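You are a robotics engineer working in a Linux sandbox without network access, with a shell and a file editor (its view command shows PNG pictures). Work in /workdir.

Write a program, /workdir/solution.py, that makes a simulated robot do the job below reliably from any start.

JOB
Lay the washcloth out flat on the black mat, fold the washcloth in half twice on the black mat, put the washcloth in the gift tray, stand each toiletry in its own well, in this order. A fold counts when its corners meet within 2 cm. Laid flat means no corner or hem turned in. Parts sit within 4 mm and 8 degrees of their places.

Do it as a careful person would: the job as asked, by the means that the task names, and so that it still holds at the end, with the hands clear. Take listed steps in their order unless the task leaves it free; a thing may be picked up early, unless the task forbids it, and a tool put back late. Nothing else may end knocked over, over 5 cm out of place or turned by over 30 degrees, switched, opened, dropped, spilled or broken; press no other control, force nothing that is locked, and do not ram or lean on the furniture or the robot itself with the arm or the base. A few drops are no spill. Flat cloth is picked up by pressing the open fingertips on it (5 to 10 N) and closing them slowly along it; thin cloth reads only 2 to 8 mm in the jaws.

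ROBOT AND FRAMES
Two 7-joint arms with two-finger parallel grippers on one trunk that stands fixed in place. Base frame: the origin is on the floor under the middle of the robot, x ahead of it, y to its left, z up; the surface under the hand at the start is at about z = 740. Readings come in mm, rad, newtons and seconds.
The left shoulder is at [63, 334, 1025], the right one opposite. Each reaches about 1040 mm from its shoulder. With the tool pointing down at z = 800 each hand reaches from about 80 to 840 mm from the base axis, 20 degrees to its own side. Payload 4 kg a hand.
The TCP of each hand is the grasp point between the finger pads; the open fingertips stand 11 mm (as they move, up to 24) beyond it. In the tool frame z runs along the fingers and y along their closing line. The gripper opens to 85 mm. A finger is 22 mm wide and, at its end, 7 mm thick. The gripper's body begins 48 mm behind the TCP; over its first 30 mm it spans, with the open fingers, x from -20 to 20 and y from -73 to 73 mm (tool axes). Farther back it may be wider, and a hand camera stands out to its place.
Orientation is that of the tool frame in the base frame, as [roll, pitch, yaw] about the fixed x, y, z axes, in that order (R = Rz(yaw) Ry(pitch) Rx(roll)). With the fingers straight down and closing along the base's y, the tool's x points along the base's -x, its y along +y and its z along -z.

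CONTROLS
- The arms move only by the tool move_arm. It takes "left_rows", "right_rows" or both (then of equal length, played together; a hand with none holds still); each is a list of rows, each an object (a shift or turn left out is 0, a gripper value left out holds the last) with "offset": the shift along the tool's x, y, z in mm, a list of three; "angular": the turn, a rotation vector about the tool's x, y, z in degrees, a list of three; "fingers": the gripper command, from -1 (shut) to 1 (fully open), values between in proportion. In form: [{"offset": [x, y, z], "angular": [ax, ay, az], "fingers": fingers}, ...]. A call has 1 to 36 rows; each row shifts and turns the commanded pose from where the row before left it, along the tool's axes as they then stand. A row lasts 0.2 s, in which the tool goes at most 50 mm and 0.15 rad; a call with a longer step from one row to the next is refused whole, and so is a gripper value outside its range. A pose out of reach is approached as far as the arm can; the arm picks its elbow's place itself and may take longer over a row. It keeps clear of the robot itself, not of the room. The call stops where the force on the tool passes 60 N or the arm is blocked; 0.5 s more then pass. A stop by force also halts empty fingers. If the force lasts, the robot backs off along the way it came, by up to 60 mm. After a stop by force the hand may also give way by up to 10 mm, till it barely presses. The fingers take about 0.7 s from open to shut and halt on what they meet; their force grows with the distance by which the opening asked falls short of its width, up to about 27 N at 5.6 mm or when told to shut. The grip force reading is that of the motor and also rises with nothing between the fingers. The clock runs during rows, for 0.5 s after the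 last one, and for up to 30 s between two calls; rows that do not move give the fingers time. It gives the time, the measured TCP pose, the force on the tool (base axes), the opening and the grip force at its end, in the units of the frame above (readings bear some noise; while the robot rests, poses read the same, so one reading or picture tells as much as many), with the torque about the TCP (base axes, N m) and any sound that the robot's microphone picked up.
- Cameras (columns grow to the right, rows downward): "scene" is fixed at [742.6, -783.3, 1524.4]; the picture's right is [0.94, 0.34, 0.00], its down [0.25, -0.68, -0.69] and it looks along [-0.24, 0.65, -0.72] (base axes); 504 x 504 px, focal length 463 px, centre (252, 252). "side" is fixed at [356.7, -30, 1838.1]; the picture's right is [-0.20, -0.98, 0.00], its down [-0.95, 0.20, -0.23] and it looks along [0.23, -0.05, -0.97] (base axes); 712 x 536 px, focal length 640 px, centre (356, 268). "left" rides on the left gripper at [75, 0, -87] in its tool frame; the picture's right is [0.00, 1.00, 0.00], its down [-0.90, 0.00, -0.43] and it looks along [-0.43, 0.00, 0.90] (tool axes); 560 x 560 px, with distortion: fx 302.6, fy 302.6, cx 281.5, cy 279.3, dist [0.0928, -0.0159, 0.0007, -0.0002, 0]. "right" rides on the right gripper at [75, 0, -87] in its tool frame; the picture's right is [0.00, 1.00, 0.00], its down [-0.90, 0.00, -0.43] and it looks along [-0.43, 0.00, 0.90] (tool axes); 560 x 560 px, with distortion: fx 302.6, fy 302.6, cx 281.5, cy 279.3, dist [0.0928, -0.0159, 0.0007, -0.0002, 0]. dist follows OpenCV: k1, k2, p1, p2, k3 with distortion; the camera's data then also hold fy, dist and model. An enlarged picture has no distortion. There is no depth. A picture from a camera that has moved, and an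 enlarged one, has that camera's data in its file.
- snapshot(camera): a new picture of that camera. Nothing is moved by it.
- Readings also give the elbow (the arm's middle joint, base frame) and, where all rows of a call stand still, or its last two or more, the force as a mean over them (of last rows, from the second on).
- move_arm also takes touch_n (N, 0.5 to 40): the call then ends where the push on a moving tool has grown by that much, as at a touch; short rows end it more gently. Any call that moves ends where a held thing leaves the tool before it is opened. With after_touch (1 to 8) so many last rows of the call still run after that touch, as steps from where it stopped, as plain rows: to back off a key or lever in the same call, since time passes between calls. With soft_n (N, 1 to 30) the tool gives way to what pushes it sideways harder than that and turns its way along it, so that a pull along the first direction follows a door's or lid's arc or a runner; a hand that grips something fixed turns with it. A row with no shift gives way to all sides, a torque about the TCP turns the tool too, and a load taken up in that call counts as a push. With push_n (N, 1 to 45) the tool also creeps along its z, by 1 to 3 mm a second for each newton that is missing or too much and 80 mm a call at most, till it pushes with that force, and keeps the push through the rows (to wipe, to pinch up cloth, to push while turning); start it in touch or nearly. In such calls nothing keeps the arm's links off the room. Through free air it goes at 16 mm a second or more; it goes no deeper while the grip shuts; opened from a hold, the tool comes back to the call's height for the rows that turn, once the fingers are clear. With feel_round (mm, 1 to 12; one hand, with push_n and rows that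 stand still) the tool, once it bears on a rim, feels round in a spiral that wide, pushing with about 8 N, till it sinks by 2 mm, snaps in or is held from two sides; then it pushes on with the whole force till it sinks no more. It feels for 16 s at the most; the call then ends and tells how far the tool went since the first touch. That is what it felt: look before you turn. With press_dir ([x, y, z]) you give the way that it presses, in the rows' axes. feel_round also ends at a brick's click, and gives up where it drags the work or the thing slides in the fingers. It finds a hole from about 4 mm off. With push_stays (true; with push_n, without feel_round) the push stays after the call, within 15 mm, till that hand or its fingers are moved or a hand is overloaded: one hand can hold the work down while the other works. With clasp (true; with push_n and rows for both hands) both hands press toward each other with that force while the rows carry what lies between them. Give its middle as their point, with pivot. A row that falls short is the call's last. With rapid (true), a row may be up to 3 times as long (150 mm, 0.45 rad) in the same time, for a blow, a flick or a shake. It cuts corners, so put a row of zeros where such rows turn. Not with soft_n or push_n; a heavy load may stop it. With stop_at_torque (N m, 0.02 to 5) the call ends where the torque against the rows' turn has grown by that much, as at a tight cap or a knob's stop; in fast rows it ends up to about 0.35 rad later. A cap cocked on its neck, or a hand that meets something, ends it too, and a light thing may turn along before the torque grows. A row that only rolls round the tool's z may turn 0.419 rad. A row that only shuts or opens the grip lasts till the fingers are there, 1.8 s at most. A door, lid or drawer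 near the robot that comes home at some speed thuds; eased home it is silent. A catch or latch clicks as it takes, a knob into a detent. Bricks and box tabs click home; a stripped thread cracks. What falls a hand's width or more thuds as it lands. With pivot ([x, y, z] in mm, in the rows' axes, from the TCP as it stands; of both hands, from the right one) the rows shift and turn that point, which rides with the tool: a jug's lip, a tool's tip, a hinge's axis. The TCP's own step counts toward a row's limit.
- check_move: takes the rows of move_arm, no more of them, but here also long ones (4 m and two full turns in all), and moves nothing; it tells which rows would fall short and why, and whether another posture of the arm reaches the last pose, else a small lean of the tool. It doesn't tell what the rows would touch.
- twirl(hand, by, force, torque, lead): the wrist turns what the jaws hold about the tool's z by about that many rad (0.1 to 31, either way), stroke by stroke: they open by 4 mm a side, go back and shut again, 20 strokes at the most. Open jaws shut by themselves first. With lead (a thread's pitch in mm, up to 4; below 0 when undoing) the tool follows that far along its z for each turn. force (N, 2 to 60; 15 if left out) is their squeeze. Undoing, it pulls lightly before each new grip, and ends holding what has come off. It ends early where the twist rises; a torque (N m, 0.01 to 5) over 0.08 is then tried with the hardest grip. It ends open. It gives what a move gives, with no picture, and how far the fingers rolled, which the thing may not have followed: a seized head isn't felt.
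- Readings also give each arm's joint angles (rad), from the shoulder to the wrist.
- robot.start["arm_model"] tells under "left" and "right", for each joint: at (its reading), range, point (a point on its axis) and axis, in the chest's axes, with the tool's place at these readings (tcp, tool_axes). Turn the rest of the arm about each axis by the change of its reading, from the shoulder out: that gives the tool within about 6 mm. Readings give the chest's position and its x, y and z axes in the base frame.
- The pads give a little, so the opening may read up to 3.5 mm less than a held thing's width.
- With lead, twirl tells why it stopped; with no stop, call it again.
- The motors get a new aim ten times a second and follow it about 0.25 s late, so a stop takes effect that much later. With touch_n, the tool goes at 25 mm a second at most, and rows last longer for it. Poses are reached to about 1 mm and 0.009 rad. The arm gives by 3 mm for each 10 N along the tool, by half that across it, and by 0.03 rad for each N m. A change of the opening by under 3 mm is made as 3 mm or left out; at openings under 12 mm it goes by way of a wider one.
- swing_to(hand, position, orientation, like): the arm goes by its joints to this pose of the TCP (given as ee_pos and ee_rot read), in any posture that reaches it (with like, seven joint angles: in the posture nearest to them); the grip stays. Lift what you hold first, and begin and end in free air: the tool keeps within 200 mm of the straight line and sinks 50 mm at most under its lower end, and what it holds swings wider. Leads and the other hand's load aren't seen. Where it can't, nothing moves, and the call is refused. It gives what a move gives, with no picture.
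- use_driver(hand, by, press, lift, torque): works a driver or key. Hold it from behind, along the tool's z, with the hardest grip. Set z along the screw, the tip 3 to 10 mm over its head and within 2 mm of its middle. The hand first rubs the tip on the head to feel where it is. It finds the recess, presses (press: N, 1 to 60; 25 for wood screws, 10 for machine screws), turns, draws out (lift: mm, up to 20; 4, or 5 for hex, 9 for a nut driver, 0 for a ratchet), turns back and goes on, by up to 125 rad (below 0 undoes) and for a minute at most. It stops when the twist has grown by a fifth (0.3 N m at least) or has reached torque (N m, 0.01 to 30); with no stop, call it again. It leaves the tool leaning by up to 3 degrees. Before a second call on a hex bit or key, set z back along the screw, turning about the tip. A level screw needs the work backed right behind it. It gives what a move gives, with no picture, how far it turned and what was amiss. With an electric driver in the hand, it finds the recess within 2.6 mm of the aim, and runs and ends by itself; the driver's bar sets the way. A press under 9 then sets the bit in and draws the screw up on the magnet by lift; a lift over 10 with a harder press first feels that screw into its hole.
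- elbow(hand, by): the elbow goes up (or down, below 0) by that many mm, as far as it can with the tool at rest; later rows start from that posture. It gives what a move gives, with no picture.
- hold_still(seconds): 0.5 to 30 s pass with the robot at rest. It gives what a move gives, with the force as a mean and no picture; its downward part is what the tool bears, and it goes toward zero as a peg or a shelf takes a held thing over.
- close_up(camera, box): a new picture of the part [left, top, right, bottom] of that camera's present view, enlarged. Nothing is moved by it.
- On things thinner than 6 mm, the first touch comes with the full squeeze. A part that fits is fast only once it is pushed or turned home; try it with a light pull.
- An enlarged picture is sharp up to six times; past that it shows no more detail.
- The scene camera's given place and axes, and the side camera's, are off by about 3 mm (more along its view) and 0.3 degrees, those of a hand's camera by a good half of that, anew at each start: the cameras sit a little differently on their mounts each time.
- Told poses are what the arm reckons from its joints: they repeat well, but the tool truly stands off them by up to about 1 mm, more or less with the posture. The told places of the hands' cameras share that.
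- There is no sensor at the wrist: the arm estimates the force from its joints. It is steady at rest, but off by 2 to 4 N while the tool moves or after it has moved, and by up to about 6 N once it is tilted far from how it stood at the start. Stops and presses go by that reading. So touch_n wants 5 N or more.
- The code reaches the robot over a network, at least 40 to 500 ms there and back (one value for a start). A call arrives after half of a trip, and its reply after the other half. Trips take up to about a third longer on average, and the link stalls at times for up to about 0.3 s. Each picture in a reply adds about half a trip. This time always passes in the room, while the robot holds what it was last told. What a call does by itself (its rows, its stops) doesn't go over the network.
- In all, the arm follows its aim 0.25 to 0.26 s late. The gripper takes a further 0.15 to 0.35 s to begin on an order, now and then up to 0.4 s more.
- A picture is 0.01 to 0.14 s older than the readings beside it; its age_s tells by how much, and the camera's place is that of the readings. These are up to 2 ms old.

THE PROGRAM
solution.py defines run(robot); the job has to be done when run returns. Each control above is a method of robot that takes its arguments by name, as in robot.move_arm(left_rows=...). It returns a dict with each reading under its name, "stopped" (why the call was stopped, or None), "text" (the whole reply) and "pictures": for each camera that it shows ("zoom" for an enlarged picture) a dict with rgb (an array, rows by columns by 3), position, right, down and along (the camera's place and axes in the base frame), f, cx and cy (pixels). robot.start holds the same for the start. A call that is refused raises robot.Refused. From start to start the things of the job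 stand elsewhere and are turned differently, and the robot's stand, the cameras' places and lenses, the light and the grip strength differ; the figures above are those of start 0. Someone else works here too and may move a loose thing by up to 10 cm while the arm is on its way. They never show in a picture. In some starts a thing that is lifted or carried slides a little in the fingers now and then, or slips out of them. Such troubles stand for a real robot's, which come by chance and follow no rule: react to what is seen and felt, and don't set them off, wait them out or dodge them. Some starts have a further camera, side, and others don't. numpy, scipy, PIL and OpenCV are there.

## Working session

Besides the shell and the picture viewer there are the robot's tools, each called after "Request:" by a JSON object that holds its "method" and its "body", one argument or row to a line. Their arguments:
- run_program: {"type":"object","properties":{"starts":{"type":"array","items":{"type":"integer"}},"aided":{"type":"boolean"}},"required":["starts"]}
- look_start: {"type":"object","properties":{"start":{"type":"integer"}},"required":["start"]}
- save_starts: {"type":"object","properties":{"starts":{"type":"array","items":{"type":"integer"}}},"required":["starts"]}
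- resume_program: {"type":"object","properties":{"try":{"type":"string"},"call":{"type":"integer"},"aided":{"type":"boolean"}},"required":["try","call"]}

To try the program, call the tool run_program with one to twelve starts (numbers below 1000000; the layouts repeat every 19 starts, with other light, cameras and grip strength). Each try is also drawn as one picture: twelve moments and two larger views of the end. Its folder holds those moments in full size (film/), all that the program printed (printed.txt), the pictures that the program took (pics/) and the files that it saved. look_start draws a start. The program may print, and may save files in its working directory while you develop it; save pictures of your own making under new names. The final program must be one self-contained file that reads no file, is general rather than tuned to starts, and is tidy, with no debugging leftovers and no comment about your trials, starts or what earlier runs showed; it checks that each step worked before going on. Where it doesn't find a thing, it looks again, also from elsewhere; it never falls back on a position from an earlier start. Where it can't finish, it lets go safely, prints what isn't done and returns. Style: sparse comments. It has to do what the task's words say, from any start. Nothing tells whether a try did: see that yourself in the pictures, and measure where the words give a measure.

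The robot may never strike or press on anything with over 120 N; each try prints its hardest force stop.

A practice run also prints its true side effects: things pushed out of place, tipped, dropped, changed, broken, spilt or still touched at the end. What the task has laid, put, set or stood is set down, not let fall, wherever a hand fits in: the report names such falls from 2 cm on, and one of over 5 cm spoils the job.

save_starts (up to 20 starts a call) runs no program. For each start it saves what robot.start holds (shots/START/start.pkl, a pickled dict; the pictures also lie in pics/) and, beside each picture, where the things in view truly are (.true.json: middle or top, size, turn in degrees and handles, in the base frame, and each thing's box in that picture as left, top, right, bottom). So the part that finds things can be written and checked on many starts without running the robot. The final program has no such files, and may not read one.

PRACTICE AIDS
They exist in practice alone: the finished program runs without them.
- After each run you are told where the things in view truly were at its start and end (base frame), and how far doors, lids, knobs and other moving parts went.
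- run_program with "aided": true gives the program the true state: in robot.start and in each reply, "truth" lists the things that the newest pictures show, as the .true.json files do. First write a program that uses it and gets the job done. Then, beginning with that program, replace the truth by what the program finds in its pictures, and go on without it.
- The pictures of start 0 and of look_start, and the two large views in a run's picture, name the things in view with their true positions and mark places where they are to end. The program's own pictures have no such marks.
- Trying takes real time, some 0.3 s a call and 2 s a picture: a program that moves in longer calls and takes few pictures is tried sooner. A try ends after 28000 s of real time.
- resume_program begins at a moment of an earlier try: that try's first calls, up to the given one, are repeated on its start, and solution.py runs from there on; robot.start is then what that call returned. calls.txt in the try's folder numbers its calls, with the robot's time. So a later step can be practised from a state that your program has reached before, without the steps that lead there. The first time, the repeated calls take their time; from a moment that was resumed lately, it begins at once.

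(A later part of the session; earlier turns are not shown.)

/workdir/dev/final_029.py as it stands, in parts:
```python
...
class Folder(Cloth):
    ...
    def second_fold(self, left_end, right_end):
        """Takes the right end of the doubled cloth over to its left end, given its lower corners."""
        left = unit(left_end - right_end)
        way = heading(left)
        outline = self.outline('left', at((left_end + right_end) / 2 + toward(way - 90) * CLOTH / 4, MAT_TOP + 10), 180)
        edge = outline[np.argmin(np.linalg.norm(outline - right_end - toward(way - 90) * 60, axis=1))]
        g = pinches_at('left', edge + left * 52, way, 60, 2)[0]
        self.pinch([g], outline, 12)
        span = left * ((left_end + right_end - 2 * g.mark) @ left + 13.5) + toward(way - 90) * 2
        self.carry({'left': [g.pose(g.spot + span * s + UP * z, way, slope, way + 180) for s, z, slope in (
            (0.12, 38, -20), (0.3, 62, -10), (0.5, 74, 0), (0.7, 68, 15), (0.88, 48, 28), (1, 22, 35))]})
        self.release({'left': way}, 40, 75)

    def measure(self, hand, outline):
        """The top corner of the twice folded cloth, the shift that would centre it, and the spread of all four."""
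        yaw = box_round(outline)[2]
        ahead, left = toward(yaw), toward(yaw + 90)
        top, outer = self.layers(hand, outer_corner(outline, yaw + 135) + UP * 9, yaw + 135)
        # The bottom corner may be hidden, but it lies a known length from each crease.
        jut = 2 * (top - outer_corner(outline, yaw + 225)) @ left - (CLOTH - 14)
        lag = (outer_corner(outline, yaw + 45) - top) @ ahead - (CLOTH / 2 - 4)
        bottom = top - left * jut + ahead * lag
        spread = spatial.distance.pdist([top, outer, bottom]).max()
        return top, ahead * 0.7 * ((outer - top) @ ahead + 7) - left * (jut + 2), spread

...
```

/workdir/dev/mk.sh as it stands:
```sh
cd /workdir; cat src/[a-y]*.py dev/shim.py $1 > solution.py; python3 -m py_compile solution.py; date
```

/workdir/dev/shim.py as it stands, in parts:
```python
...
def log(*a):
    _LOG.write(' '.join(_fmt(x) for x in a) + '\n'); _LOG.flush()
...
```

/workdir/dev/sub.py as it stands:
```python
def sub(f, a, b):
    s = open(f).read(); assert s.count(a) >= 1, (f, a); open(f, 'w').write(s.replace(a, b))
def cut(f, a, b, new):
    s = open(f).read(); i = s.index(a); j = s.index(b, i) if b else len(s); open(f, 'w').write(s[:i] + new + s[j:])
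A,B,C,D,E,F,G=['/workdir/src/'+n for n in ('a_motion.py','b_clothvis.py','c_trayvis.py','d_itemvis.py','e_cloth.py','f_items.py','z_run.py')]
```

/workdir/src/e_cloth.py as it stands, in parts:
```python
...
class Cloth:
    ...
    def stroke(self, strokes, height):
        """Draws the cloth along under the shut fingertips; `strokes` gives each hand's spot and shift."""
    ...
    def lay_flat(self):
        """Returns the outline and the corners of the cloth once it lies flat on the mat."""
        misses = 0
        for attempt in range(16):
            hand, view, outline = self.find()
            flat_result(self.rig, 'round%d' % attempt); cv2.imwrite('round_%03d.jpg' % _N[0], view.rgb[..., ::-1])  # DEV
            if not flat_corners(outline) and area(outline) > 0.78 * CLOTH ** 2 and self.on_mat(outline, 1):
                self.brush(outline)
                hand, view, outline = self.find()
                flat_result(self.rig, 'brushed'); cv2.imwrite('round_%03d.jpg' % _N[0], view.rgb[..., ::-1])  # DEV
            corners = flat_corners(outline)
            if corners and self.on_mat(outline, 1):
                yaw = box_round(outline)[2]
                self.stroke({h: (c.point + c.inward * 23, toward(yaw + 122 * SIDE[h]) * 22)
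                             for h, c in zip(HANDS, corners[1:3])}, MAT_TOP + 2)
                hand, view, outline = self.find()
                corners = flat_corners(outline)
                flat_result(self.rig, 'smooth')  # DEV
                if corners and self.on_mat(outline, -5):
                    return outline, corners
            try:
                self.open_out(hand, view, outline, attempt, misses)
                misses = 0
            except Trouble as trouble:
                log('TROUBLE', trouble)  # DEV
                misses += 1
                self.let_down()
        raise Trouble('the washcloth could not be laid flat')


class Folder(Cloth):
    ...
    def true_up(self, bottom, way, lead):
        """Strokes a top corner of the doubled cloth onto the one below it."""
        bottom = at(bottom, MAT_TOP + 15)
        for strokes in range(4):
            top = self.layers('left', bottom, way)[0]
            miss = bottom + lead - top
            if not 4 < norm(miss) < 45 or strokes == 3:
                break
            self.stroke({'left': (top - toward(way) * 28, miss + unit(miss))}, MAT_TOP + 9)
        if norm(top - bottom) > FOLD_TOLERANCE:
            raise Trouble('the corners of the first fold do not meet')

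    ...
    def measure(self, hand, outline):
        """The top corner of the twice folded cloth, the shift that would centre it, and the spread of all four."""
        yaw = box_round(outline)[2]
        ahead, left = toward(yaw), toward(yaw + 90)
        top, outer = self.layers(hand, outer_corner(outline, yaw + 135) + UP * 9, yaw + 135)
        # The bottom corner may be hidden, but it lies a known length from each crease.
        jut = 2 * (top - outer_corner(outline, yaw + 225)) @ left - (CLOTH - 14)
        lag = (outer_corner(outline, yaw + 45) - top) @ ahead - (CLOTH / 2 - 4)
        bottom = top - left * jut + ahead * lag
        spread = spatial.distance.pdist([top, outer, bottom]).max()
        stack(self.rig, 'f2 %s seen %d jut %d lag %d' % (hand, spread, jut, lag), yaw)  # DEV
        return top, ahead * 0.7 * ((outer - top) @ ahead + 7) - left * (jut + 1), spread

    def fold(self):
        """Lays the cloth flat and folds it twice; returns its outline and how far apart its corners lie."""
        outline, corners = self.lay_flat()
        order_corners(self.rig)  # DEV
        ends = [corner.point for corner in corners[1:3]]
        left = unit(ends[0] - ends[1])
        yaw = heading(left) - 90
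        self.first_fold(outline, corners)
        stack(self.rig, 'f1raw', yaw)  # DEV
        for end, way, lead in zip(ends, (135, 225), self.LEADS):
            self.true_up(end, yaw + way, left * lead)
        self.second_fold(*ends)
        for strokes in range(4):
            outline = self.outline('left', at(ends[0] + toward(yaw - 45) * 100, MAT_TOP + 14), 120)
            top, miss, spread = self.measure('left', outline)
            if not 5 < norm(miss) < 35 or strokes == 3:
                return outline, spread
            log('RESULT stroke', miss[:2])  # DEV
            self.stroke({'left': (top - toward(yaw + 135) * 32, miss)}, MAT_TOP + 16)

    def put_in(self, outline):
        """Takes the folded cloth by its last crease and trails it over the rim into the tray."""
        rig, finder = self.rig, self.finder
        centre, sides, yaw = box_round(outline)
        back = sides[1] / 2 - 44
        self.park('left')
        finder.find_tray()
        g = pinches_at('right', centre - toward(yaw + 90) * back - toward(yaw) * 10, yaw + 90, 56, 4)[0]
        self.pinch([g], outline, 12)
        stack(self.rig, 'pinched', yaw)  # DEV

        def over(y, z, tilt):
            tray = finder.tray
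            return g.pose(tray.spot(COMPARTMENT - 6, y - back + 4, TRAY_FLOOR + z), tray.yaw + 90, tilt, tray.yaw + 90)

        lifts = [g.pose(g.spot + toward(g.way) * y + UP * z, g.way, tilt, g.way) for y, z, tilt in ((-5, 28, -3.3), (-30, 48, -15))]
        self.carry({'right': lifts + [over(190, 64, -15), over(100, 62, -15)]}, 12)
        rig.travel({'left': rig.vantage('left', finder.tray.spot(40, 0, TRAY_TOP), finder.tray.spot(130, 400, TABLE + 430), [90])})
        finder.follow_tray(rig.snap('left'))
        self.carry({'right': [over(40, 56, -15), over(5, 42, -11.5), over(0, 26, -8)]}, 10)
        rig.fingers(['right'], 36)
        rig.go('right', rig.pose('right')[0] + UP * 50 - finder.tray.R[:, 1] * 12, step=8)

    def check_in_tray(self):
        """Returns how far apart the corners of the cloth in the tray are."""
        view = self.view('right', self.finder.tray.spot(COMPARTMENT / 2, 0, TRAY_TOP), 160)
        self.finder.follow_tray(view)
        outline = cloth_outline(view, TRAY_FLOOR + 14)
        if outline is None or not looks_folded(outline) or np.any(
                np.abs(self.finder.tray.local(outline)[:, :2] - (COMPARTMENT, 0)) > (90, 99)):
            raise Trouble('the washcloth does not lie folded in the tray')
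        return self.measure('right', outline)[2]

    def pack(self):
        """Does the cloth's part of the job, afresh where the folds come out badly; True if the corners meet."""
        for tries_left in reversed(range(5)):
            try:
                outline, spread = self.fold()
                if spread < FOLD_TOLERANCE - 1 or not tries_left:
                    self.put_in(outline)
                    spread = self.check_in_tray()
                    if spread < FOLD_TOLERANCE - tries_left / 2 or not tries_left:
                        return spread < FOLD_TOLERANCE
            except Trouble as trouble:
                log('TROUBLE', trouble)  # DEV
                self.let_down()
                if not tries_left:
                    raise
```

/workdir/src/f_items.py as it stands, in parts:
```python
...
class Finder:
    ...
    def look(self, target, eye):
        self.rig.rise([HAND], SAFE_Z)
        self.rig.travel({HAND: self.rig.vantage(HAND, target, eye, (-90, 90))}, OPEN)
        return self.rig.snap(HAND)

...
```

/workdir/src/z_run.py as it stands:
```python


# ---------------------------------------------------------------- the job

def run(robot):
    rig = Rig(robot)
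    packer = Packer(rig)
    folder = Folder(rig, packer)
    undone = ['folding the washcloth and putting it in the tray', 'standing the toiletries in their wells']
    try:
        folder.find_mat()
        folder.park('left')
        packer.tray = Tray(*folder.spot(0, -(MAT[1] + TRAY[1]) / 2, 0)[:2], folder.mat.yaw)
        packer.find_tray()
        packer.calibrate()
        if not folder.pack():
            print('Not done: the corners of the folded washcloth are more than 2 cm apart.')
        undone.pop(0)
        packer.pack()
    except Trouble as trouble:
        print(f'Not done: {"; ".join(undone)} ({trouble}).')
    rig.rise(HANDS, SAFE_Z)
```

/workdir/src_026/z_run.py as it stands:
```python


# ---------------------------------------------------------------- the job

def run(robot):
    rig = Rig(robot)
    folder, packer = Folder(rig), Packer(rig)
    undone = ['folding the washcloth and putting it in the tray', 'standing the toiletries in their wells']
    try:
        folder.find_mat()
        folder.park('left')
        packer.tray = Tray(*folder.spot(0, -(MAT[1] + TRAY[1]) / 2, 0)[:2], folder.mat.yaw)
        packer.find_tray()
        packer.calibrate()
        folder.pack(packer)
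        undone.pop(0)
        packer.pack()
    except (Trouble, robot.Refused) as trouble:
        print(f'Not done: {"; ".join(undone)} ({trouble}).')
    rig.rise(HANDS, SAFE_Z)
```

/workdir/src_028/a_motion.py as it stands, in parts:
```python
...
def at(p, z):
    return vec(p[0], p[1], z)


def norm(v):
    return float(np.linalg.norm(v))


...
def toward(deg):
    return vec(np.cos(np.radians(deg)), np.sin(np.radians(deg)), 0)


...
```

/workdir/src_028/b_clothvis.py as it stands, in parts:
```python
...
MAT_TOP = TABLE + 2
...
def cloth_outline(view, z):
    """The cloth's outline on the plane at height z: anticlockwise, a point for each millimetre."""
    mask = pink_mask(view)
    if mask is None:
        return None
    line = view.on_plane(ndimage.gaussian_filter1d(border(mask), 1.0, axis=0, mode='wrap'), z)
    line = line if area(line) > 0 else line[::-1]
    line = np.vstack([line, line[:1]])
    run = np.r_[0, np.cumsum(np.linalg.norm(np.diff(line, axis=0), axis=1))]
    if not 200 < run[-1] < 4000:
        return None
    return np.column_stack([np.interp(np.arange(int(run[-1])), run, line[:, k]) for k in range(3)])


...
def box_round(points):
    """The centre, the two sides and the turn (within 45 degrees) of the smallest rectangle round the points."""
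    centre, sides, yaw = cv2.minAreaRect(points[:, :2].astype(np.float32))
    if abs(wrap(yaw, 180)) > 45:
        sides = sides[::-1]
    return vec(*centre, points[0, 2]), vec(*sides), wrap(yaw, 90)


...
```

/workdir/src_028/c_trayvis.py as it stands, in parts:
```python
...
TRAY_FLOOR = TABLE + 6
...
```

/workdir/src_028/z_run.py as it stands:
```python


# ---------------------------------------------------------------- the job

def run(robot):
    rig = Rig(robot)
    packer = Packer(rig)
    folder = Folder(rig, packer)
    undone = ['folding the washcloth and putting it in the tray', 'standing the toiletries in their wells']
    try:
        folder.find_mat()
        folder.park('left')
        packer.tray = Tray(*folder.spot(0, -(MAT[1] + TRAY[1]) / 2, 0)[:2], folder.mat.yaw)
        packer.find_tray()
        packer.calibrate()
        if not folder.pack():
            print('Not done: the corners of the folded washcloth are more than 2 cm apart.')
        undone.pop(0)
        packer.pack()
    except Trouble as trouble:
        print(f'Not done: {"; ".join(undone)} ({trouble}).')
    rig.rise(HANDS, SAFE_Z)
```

View /workdir/dev/v.png

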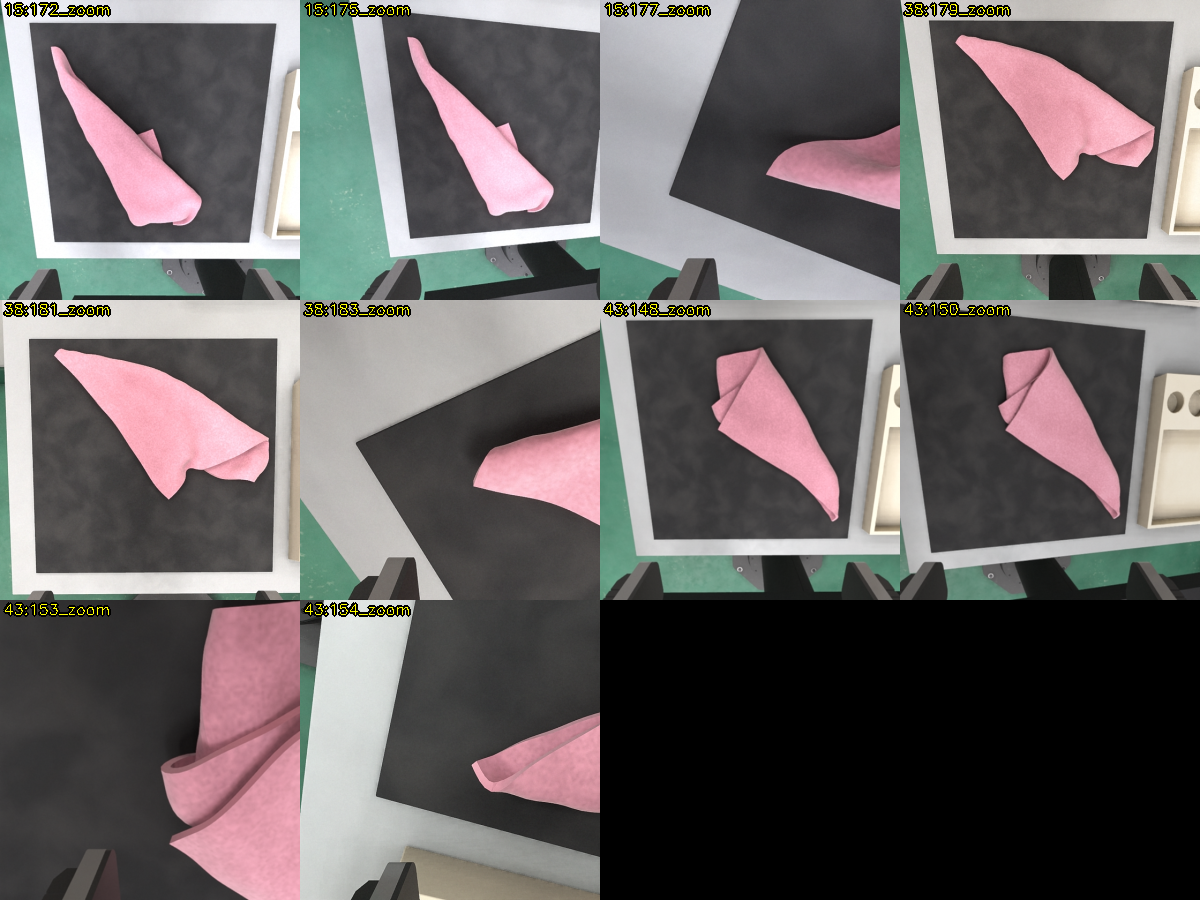

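```bash
cd /workdir/dev; cat > _e.py <<'EOF'
from sub import *
sub(B,"200 < run[-1]","100 < run[-1]")
sub(E,"(jut + 1)","(jut + 2)")
sub(E,"+ 14) +","+ 13.5) +")
cut(E,"        for strokes in range(4):\n            outline = self.outline('left', at(ends[0]","    def put_in","""        centre = at(ends[0] + toward(yaw - 45) * 100, MAT_TOP + 14)
        return self.neaten('left', lambda: self.outline('left', centre, 120), MAT_TOP, 5)

""")
sub(E,'''    def fold(self):
''','''    def neaten(self, hand, look, floor, slack):
        """Strokes the top of the twice folded cloth till it is centred; returns its outline and its corners' spread."""
        for strokes in range(4):
            outline = look()
            top, miss, spread = self.measure(hand, outline)
            if not slack < norm(miss) < 35 or strokes == 3:
                return outline, spread
            log('RESULT stroke', miss[:2])  # DEV
            self.stroke({hand: (top - toward(box_round(outline)[2] + 135) * 32, miss)}, floor + 16)

    def fold(self):
''')
sub(E,'''    def check_in_tray(self):
        """Returns how far apart the corners of the cloth in the tray are."""
''','''    def outline_in_tray(self):
''')
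sub(E,"        return self.measure('right', outline)[2]\n","        return outline\n")
sub(E,"spread = self.check_in_tray()","spread = self.neaten('right', self.outline_in_tray, TRAY_FLOOR, 6.5)[1]")
EOF
python3 _e.py; sh mk.sh src/z_run.py
```

```text
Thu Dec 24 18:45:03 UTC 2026
```

Request:
{"method": "run_program", "body": {
  "starts": [15,38,30,39,40,49,51,52],
  "aided": true
}}

```text
start 15: the program ran to its end; ended at 411 s after 248 calls; force stops 0; side effects: none; picture: runs/032_start15/film.png
truly, at the start (base frame, mm): washcloth middle [514.0, 306.0, 764.0], its own corners [[512.0, 381.0, 748.0], [460.0, 298.0, 745.0], [538.0, 168.0, 745.0], [569.0, 381.0, 747.0]], 32% lying open; black mat top [501.0, 280.0, 742.0], turned -90.0 degrees; gift tray top [436.0, -40.0, 746.0], turned -90.0 degrees; toner bottle middle [561.0, -239.0, 785.0], turned -69.0 degrees; cream jar middle [398.0, -201.0, 760.0], turned -83.0 degrees; soap carton middle [474.0, -202.0, 765.0], turned 62.0 degrees; serum bottle middle [790.0, -124.0, 778.0], turned 140.0 degrees; balm stick middle [367.0, -278.0, 771.0], turned -120.0 degrees; gift tray middle [476.0, -40.0, 758.0], turned -90.0 degrees; purple colour pan middle [446.0, -370.0, 744.0], turned -103.0 degrees; gold grid middle [596.0, -355.0, 744.0], turned -87.0 degrees; pink colour pan middle [366.0, -370.0, 744.0], turned -96.0 degrees; cream colour pan middle [486.0, -435.0, 744.0], turned -81.0 degrees; blue colour pan middle [426.0, -435.0, 744.0], turned -103.0 degrees; brown colour pan middle [366.0, -435.0, 744.0], turned -93.0 degrees; leaflet middle [837.0, 132.0, 873.0], turned -90.0 degrees
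truly, at the end (base frame, mm): washcloth middle [436.0, -42.0, 759.0], its own corners [[368.0, 18.0, 749.0], [368.0, 17.0, 767.0], [374.0, 33.0, 761.0], [367.0, 22.0, 755.0]], 26% lying open; black mat top [501.0, 280.0, 742.0], turned -90.0 degrees; gift tray top [436.0, -40.0, 746.0], turned -90.0 degrees; toner bottle middle [568.0, 41.0, 803.0], turned -66.0 degrees; cream jar middle [567.0, -9.0, 778.0], turned -82.0 degrees; soap carton middle [567.0, -54.0, 783.0], turned 90.0 degrees; serum bottle middle [567.0, -91.0, 796.0], turned -115.0 degrees; balm stick middle [567.0, -126.0, 789.0], turned -119.0 degrees; gift tray middle [476.0, -40.0, 758.0], turned -90.0 degrees; leaflet middle [840.0, 139.0, 873.0], turned -89.0 degrees; gold grid middle [596.0, -355.0, 744.0], turned -87.0 degrees
truly, parts that move: palette lid turns from 0 (shut) to 112 (open) degrees: 112 at the start, 112 to 112 on the way, 112 at the end

start 38: the program ran to its end; ended at 434 s after 251 calls; force stops 0; side effects: none; picture: runs/032_start38/film.png
truly, at the start (base frame, mm): washcloth middle [533.0, 50.0, 768.0], its own corners [[538.0, 115.0, 749.0], [492.0, 31.0, 745.0], [572.0, -81.0, 745.0], [579.0, 119.0, 745.0]], 29% lying open; gift tray top [486.0, -240.0, 746.0], turned -90.0 degrees; toner bottle middle [476.0, -466.0, 785.0], turned 88.0 degrees; cream jar middle [679.0, -408.0, 760.0], turned 4.0 degrees; soap carton middle [773.0, -455.0, 765.0], turned -64.0 degrees; serum bottle middle [480.0, -380.0, 778.0], turned -102.0 degrees; balm stick middle [389.0, -376.0, 771.0], turned -16.0 degrees; pink colour pan middle [416.0, -570.0, 744.0], turned -96.0 degrees; purple colour pan middle [496.0, -570.0, 744.0], turned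 -103.0 degrees; gift tray middle [526.0, -240.0, 758.0], turned -90.0 degrees; blue colour pan middle [476.0, -635.0, 744.0], turned -103.0 degrees; brown colour pan middle [416.0, -635.0, 744.0], turned -93.0 degrees; cream colour pan middle [536.0, -635.0, 744.0], turned -81.0 degrees; gold grid middle [646.0, -555.0, 744.0], turned -87.0 degrees
truly, at the end (base frame, mm): washcloth middle [484.0, -236.0, 759.0], its own corners [[413.0, -174.0, 754.0], [412.0, -168.0, 760.0], [412.0, -183.0, 766.0], [420.0, -178.0, 749.0]], 27% lying open; black mat top [551.0, 80.0, 742.0], turned -90.0 degrees; gift tray top [485.0, -236.0, 746.0], turned -92.0 degrees; toner bottle middle [619.0, -160.0, 803.0], turned 82.0 degrees; cream jar middle [617.0, -208.0, 778.0], turned -28.0 degrees; soap carton middle [616.0, -254.0, 783.0], turned 88.0 degrees; serum bottle middle [614.0, -291.0, 796.0], turned -103.0 degrees; balm stick middle [614.0, -324.0, 789.0], turned -16.0 degrees; gift tray middle [525.0, -237.0, 758.0], turned -92.0 degrees; leaflet middle [898.0, -168.0, 873.0], turned -88.0 degrees; gold grid middle [646.0, -555.0, 744.0], turned -87.0 degrees
truly, parts that move: palette lid turns from 0 (shut) to 112 (open) degrees: 112 at the start, 112 to 112 on the way, 112 at the end

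start 30: the program ran to its end; ended at 344 s after 225 calls; force stops 0; side effects: none; picture: runs/032_start30/film.png
truly, at the start (base frame, mm): washcloth middle [546.0, 161.0, 765.0], its own corners [[563.0, 232.0, 748.0], [495.0, 165.0, 745.0], [532.0, 24.0, 745.0], [614.0, 220.0, 746.0]], 31% lying open; black mat top [551.0, 180.0, 742.0], turned -90.0 degrees; gift tray top [486.0, -140.0, 746.0], turned -90.0 degrees; toner bottle middle [668.0, -350.0, 785.0], turned -41.0 degrees; cream jar middle [537.0, -410.0, 760.0], turned 15.0 degrees; soap carton middle [795.0, -312.0, 765.0], turned -154.0 degrees; serum bottle middle [507.0, -302.0, 778.0], turned -76.0 degrees; balm stick middle [579.0, -328.0, 771.0], turned -25.0 degrees; purple colour pan middle [496.0, -470.0, 744.0], turned -103.0 degrees; pink colour pan middle [416.0, -470.0, 744.0], turned -96.0 degrees; gold grid middle [646.0, -455.0, 744.0], turned -87.0 degrees; cream colour pan middle [536.0, -535.0, 744.0], turned -81.0 degrees; blue colour pan middle [476.0, -535.0, 744.0], turned -103.0 degrees; brown colour pan middle [416.0, -535.0, 744.0], turned -93.0 degrees; gift tray middle [526.0, -140.0, 758.0], turned -90.0 degrees; palette lid middle [681.0, -670.0, 839.0], turned to 112.0 degrees (shut 0.0, open 112.0)
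truly, at the end (base frame, mm): washcloth middle [487.0, -136.0, 759.0], its own corners [[411.0, -82.0, 755.0], [416.0, -67.0, 761.0], [416.0, -80.0, 766.0], [419.0, -82.0, 749.0]], 26% lying open; black mat top [551.0, 180.0, 742.0], turned -90.0 degrees; gift tray top [486.0, -140.0, 746.0], turned -90.0 degrees; toner bottle middle [618.0, -61.0, 803.0], turned -41.0 degrees; cream jar middle [619.0, -109.0, 778.0], turned 16.0 degrees; soap carton middle [619.0, -154.0, 783.0], turned -90.0 degrees; serum bottle middle [618.0, -192.0, 796.0], turned -97.0 degrees; balm stick middle [618.0, -225.0, 789.0], turned -25.0 degrees; gift tray middle [526.0, -140.0, 758.0], turned -90.0 degrees; leaflet middle [861.0, -3.0, 873.0], turned -98.0 degrees; gold grid middle [646.0, -455.0, 744.0], turned -87.0 degrees
truly, parts that move: palette lid turns from 0 (shut) to 112 (open) degrees: 112 at the start, 112 to 112 on the way, 112 at the end

start 39: the program ran to its end; ended at 424 s after 245 calls; force stops 0; side effects: none; picture: runs/032_start39/film.png
truly, at the start (base frame, mm): washcloth middle [576.0, 190.0, 766.0], its own corners [[586.0, 262.0, 747.0], [526.0, 189.0, 745.0], [583.0, 50.0, 745.0], [648.0, 262.0, 746.0]], 31% lying open; black mat top [601.0, 180.0, 742.0], turned -90.0 degrees; gift tray top [536.0, -140.0, 746.0], turned -90.0 degrees; toner bottle middle [617.0, -302.0, 785.0], turned 92.0 degrees; cream jar middle [513.0, -308.0, 760.0], turned -114.0 degrees; soap carton middle [725.0, -293.0, 765.0], turned 96.0 degrees; serum bottle middle [579.0, -400.0, 778.0], turned -59.0 degrees; balm stick middle [407.0, -239.0, 771.0], turned -130.0 degrees; gift tray middle [576.0, -140.0, 758.0], turned -90.0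 degrees; pink colour pan middle [466.0, -470.0, 744.0], turned -96.0 degrees; purple colour pan middle [546.0, -470.0, 744.0], turned -103.0 degrees; brown colour pan middle [466.0, -535.0, 744.0], turned -93.0 degrees; blue colour pan middle [526.0, -535.0, 744.0], turned -103.0 degrees; gold grid middle [696.0, -455.0, 744.0], turned -87.0 degrees
truly, at the end (base frame, mm): washcloth middle [546.0, -156.0, 759.0], its own corners [[468.0, -115.0, 753.0], [465.0, -99.0, 756.0], [469.0, -109.0, 764.0], [474.0, -122.0, 749.0]], 27% lying open; black mat top [601.0, 180.0, 742.0], turned -90.0 degrees; gift tray top [537.0, -140.0, 746.0], turned -90.0 degrees; toner bottle middle [669.0, -60.0, 803.0], turned 93.0 degrees; cream jar middle [669.0, -110.0, 778.0], turned -114.0 degrees; soap carton middle [669.0, -154.0, 783.0], turned 90.0 degrees; serum bottle middle [669.0, -192.0, 796.0], turned -59.0 degrees; balm stick middle [669.0, -226.0, 789.0], turned 140.0 degrees; gift tray middle [577.0, -140.0, 758.0], turned -90.0 degrees; leaflet middle [947.0, 67.0, 873.0], turned -87.0 degrees; gold grid middle [696.0, -455.0, 744.0], turned -87.0 degrees
truly, parts that move: palette lid turns from 0 (shut) to 112 (open) degrees: 112 at the start, 112 to 112 on the way, 112 at the end

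start 40: the program ran to its end; ended at 642 s after 354 calls; force stops 0; side effects: none; picture: runs/032_start40/film.png
truly, at the start (base frame, mm): washcloth middle [500.0, 269.0, 763.0], its own corners [[520.0, 338.0, 749.0], [444.0, 276.0, 745.0], [480.0, 129.0, 745.0], [575.0, 331.0, 746.0]], 33% lying open; black mat top [451.0, 230.0, 742.0], turned -90.0 degrees; gift tray top [386.0, -90.0, 746.0], turned -90.0 degrees; toner bottle middle [297.0, -328.0, 785.0], turned -130.0 degrees; cream jar middle [354.0, -260.0, 760.0], turned 64.0 degrees; soap carton middle [692.0, -146.0, 765.0], turned -69.0 degrees; serum bottle middle [442.0, -349.0, 778.0], turned 68.0 degrees; balm stick middle [410.0, -301.0, 771.0], turned 113.0 degrees; gold grid middle [546.0, -405.0, 744.0], turned -87.0 degrees; gift tray middle [426.0, -90.0, 758.0], turned -90.0 degrees; purple colour pan middle [396.0, -420.0, 744.0], turned -103.0 degrees; leaflet middle [802.0, 196.0, 873.0], turned -93.0 degrees; pink colour pan middle [316.0, -420.0, 744.0], turned -96.0 degrees; cream colour pan middle [436.0, -485.0, 744.0], turned -81.0 degrees; blue colour pan middle [376.0, -485.0, 744.0], turned -103.0 degrees; brown colour pan middle [316.0, -485.0, 744.0], turned -93.0 degrees
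truly, at the end (base frame, mm): washcloth middle [388.0, -80.0, 759.0], its own corners [[327.0, -16.0, 767.0], [333.0, -7.0, 749.0], [329.0, -3.0, 756.0], [336.0, 0.0, 763.0]], 27% lying open; black mat top [451.0, 230.0, 742.0], turned -90.0 degrees; gift tray top [386.0, -90.0, 746.0], turned -90.0 degrees; toner bottle middle [518.0, -11.0, 803.0], turned 140.0 degrees; cream jar middle [517.0, -59.0, 778.0], turned 49.0 degrees; soap carton middle [517.0, -103.0, 783.0], turned 90.0 degrees; serum bottle middle [518.0, -142.0, 796.0], turned 68.0 degrees; balm stick middle [517.0, -175.0, 789.0], turned 113.0 degrees; gift tray middle [426.0, -90.0, 758.0], turned -90.0 degrees; leaflet middle [802.0, 196.0, 873.0], turned -93.0 degrees; gold grid middle [546.0, -405.0, 744.0], turned -87.0 degrees
truly, parts that move: palette lid turns from 0 (shut) to 112 (open) degrees: 112 at the start, 112 to 112 on the way, 112 at the end

start 49: the program ran to its end; ended at 342 s after 234 calls; force stops 0; side effects: none; picture: runs/032_start49/film.png
truly, at the start (base frame, mm): washcloth middle [546.0, 161.0, 765.0], its own corners [[563.0, 232.0, 748.0], [495.0, 165.0, 745.0], [532.0, 24.0, 745.0], [614.0, 220.0, 746.0]], 31% lying open; black mat top [551.0, 180.0, 742.0], turned -90.0 degrees; gift tray top [486.0, -140.0, 746.0], turned -90.0 degrees; toner bottle middle [668.0, -350.0, 785.0], turned -41.0 degrees; cream jar middle [537.0, -410.0, 760.0], turned 15.0 degrees; soap carton middle [795.0, -312.0, 765.0], turned -154.0 degrees; serum bottle middle [507.0, -302.0, 778.0], turned -76.0 degrees; balm stick middle [579.0, -328.0, 771.0], turned -25.0 degrees; purple colour pan middle [496.0, -470.0, 744.0], turned -103.0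 degrees; gold grid middle [646.0, -455.0, 744.0], turned -87.0 degrees; pink colour pan middle [416.0, -470.0, 744.0], turned -96.0 degrees; cream colour pan middle [536.0, -535.0, 744.0], turned -81.0 degrees; gift tray middle [526.0, -140.0, 758.0], turned -90.0 degrees; blue colour pan middle [476.0, -535.0, 744.0], turned -103.0 degrees; brown colour pan middle [416.0, -535.0, 744.0], turned -93.0 degrees; palette lid middle [681.0, -670.0, 839.0], turned to 112.0 degrees (shut 0.0, open 112.0)
truly, at the end (base frame, mm): washcloth middle [487.0, -140.0, 759.0], its own corners [[420.0, -81.0, 754.0], [423.0, -67.0, 760.0], [419.0, -81.0, 766.0], [424.0, -73.0, 749.0]], 25% lying open; black mat top [551.0, 180.0, 742.0], turned -90.0 degrees; gift tray top [486.0, -140.0, 746.0], turned -90.0 degrees; toner bottle middle [618.0, -61.0, 803.0], turned -41.0 degrees; cream jar middle [619.0, -109.0, 778.0], turned 15.0 degrees; soap carton middle [618.0, -153.0, 783.0], turned -90.0 degrees; serum bottle middle [618.0, -192.0, 796.0], turned -91.0 degrees; balm stick middle [619.0, -225.0, 789.0], turned -26.0 degrees; gift tray middle [526.0, -140.0, 758.0], turned -90.0 degrees; leaflet middle [861.0, -3.0, 873.0], turned -98.0 degrees; gold grid middle [646.0, -455.0, 744.0], turned -87.0 degrees
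truly, parts that move: palette lid turns from 0 (shut) to 112 (open) degrees: 112 at the start, 112 to 112 on the way, 112 at the end

start 51: the program ran to its end; ended at 2891 s after 1754 calls; force stops 0; side effects: none; picture: runs/032_start51/film.png
truly, at the start (base frame, mm): washcloth middle [527.0, 83.0, 765.0], its own corners [[548.0, 150.0, 749.0], [473.0, 90.0, 745.0], [506.0, -52.0, 745.0], [588.0, 136.0, 745.0]], 30% lying open; gift tray top [486.0, -240.0, 746.0], turned -90.0 degrees; toner bottle middle [719.0, -391.0, 785.0], turned 165.0 degrees; cream jar middle [406.0, -381.0, 760.0], turned 0.0 degrees; soap carton middle [536.0, -396.0, 765.0], turned 154.0 degrees; serum bottle middle [395.0, -460.0, 778.0], turned 139.0 degrees; balm stick middle [666.0, -399.0, 771.0], turned -68.0 degrees; gift tray middle [526.0, -240.0, 758.0], turned -90.0 degrees; purple colour pan middle [496.0, -570.0, 744.0], turned -103.0 degrees; pink colour pan middle [416.0, -570.0, 744.0], turned -96.0 degrees; gold grid middle [646.0, -555.0, 744.0], turned -87.0 degrees; blue colour pan middle [476.0, -635.0, 744.0], turned -103.0 degrees; cream colour pan middle [536.0, -635.0, 744.0], turned -81.0 degrees; brown colour pan middle [416.0, -635.0, 744.0], turned -93.0 degrees
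truly, at the end (base frame, mm): washcloth middle [524.0, -238.0, 758.0], its own corners [[465.0, -167.0, 760.0], [456.0, -173.0, 760.0], [452.0, -179.0, 753.0], [456.0, -181.0, 766.0]], 26% lying open; black mat top [551.0, 80.0, 742.0], turned -90.0 degrees; gift tray top [526.0, -249.0, 746.0], turned -79.0 degrees; toner bottle middle [641.0, -145.0, 803.0], turned 35.0 degrees; cream jar middle [650.0, -194.0, 778.0], turned 5.0 degrees; soap carton middle [495.0, -429.0, 765.0], turned 59.0 degrees; serum bottle middle [623.0, -414.0, 778.0], turned 6.0 degrees; balm stick middle [671.0, -307.0, 789.0], turned -46.0 degrees; gift tray middle [565.0, -241.0, 758.0], turned -79.0 degrees; leaflet middle [884.0, -22.0, 873.0], turned -92.0 degrees
truly, parts that move: palette lid turns from 0 (shut) to 112 (open) degrees: 112 at the start, 112 to 112 on the way, 112 at the end
Not done: standing the toiletries in their wells (not in their wells: toner bottle, cream jar, soap carton, serum bottle, balm stick).

start 52: the program ran to its end; ended at 942 s after 524 calls; force stops 0; side effects: none; picture: runs/032_start52/film.png
truly, at the start (base frame, mm): washcloth middle [628.0, 76.0, 766.0], its own corners [[604.0, 143.0, 747.0], [590.0, 44.0, 745.0], [702.0, -38.0, 745.0], [647.0, 160.0, 745.0]], 29% lying open; black mat top [651.0, 30.0, 742.0], turned -90.0 degrees; gift tray top [586.0, -290.0, 746.0], turned -90.0 degrees; toner bottle middle [814.0, -437.0, 785.0], turned 176.0 degrees; cream jar middle [531.0, -436.0, 760.0], turned 12.0 degrees; soap carton middle [607.0, -533.0, 765.0], turned 80.0 degrees; serum bottle middle [682.0, -447.0, 778.0], turned -49.0 degrees; balm stick middle [530.0, -523.0, 771.0], turned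 48.0 degrees; gift tray middle [626.0, -290.0, 758.0], turned -90.0 degrees; pink colour pan middle [516.0, -620.0, 744.0], turned -96.0 degrees; purple colour pan middle [596.0, -620.0, 744.0], turned -103.0 degrees; brown colour pan middle [516.0, -685.0, 744.0], turned -93.0 degrees; blue colour pan middle [576.0, -685.0, 744.0], turned -103.0 degrees; cream colour pan middle [636.0, -685.0, 744.0], turned -81.0 degrees; gold grid middle [746.0, -605.0, 744.0], turned -87.0 degrees
truly, at the end (base frame, mm): washcloth middle [588.0, -292.0, 758.0], its own corners [[521.0, -231.0, 749.0], [518.0, -230.0, 754.0], [519.0, -227.0, 762.0], [515.0, -242.0, 770.0]], 26% lying open; black mat top [651.0, 30.0, 742.0], turned -90.0 degrees; gift tray top [586.0, -290.0, 746.0], turned -90.0 degrees; toner bottle middle [717.0, -209.0, 803.0], turned -124.0 degrees; cream jar middle [718.0, -259.0, 778.0], turned 11.0 degrees; soap carton middle [718.0, -304.0, 783.0], turned 90.0 degrees; serum bottle middle [717.0, -340.0, 796.0], turned -49.0 degrees; balm stick middle [717.0, -375.0, 789.0], turned 48.0 degrees; gift tray middle [626.0, -290.0, 758.0], turned -90.0 degrees; leaflet middle [971.0, -202.0, 873.0], turned -88.0 degrees; gold grid middle [746.0, -605.0, 744.0], turned -87.0 degrees
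truly, parts that move: palette lid turns from 0 (shut) to 112 (open) degrees: 112 at the start, 112 to 112 on the way, 112 at the end
```

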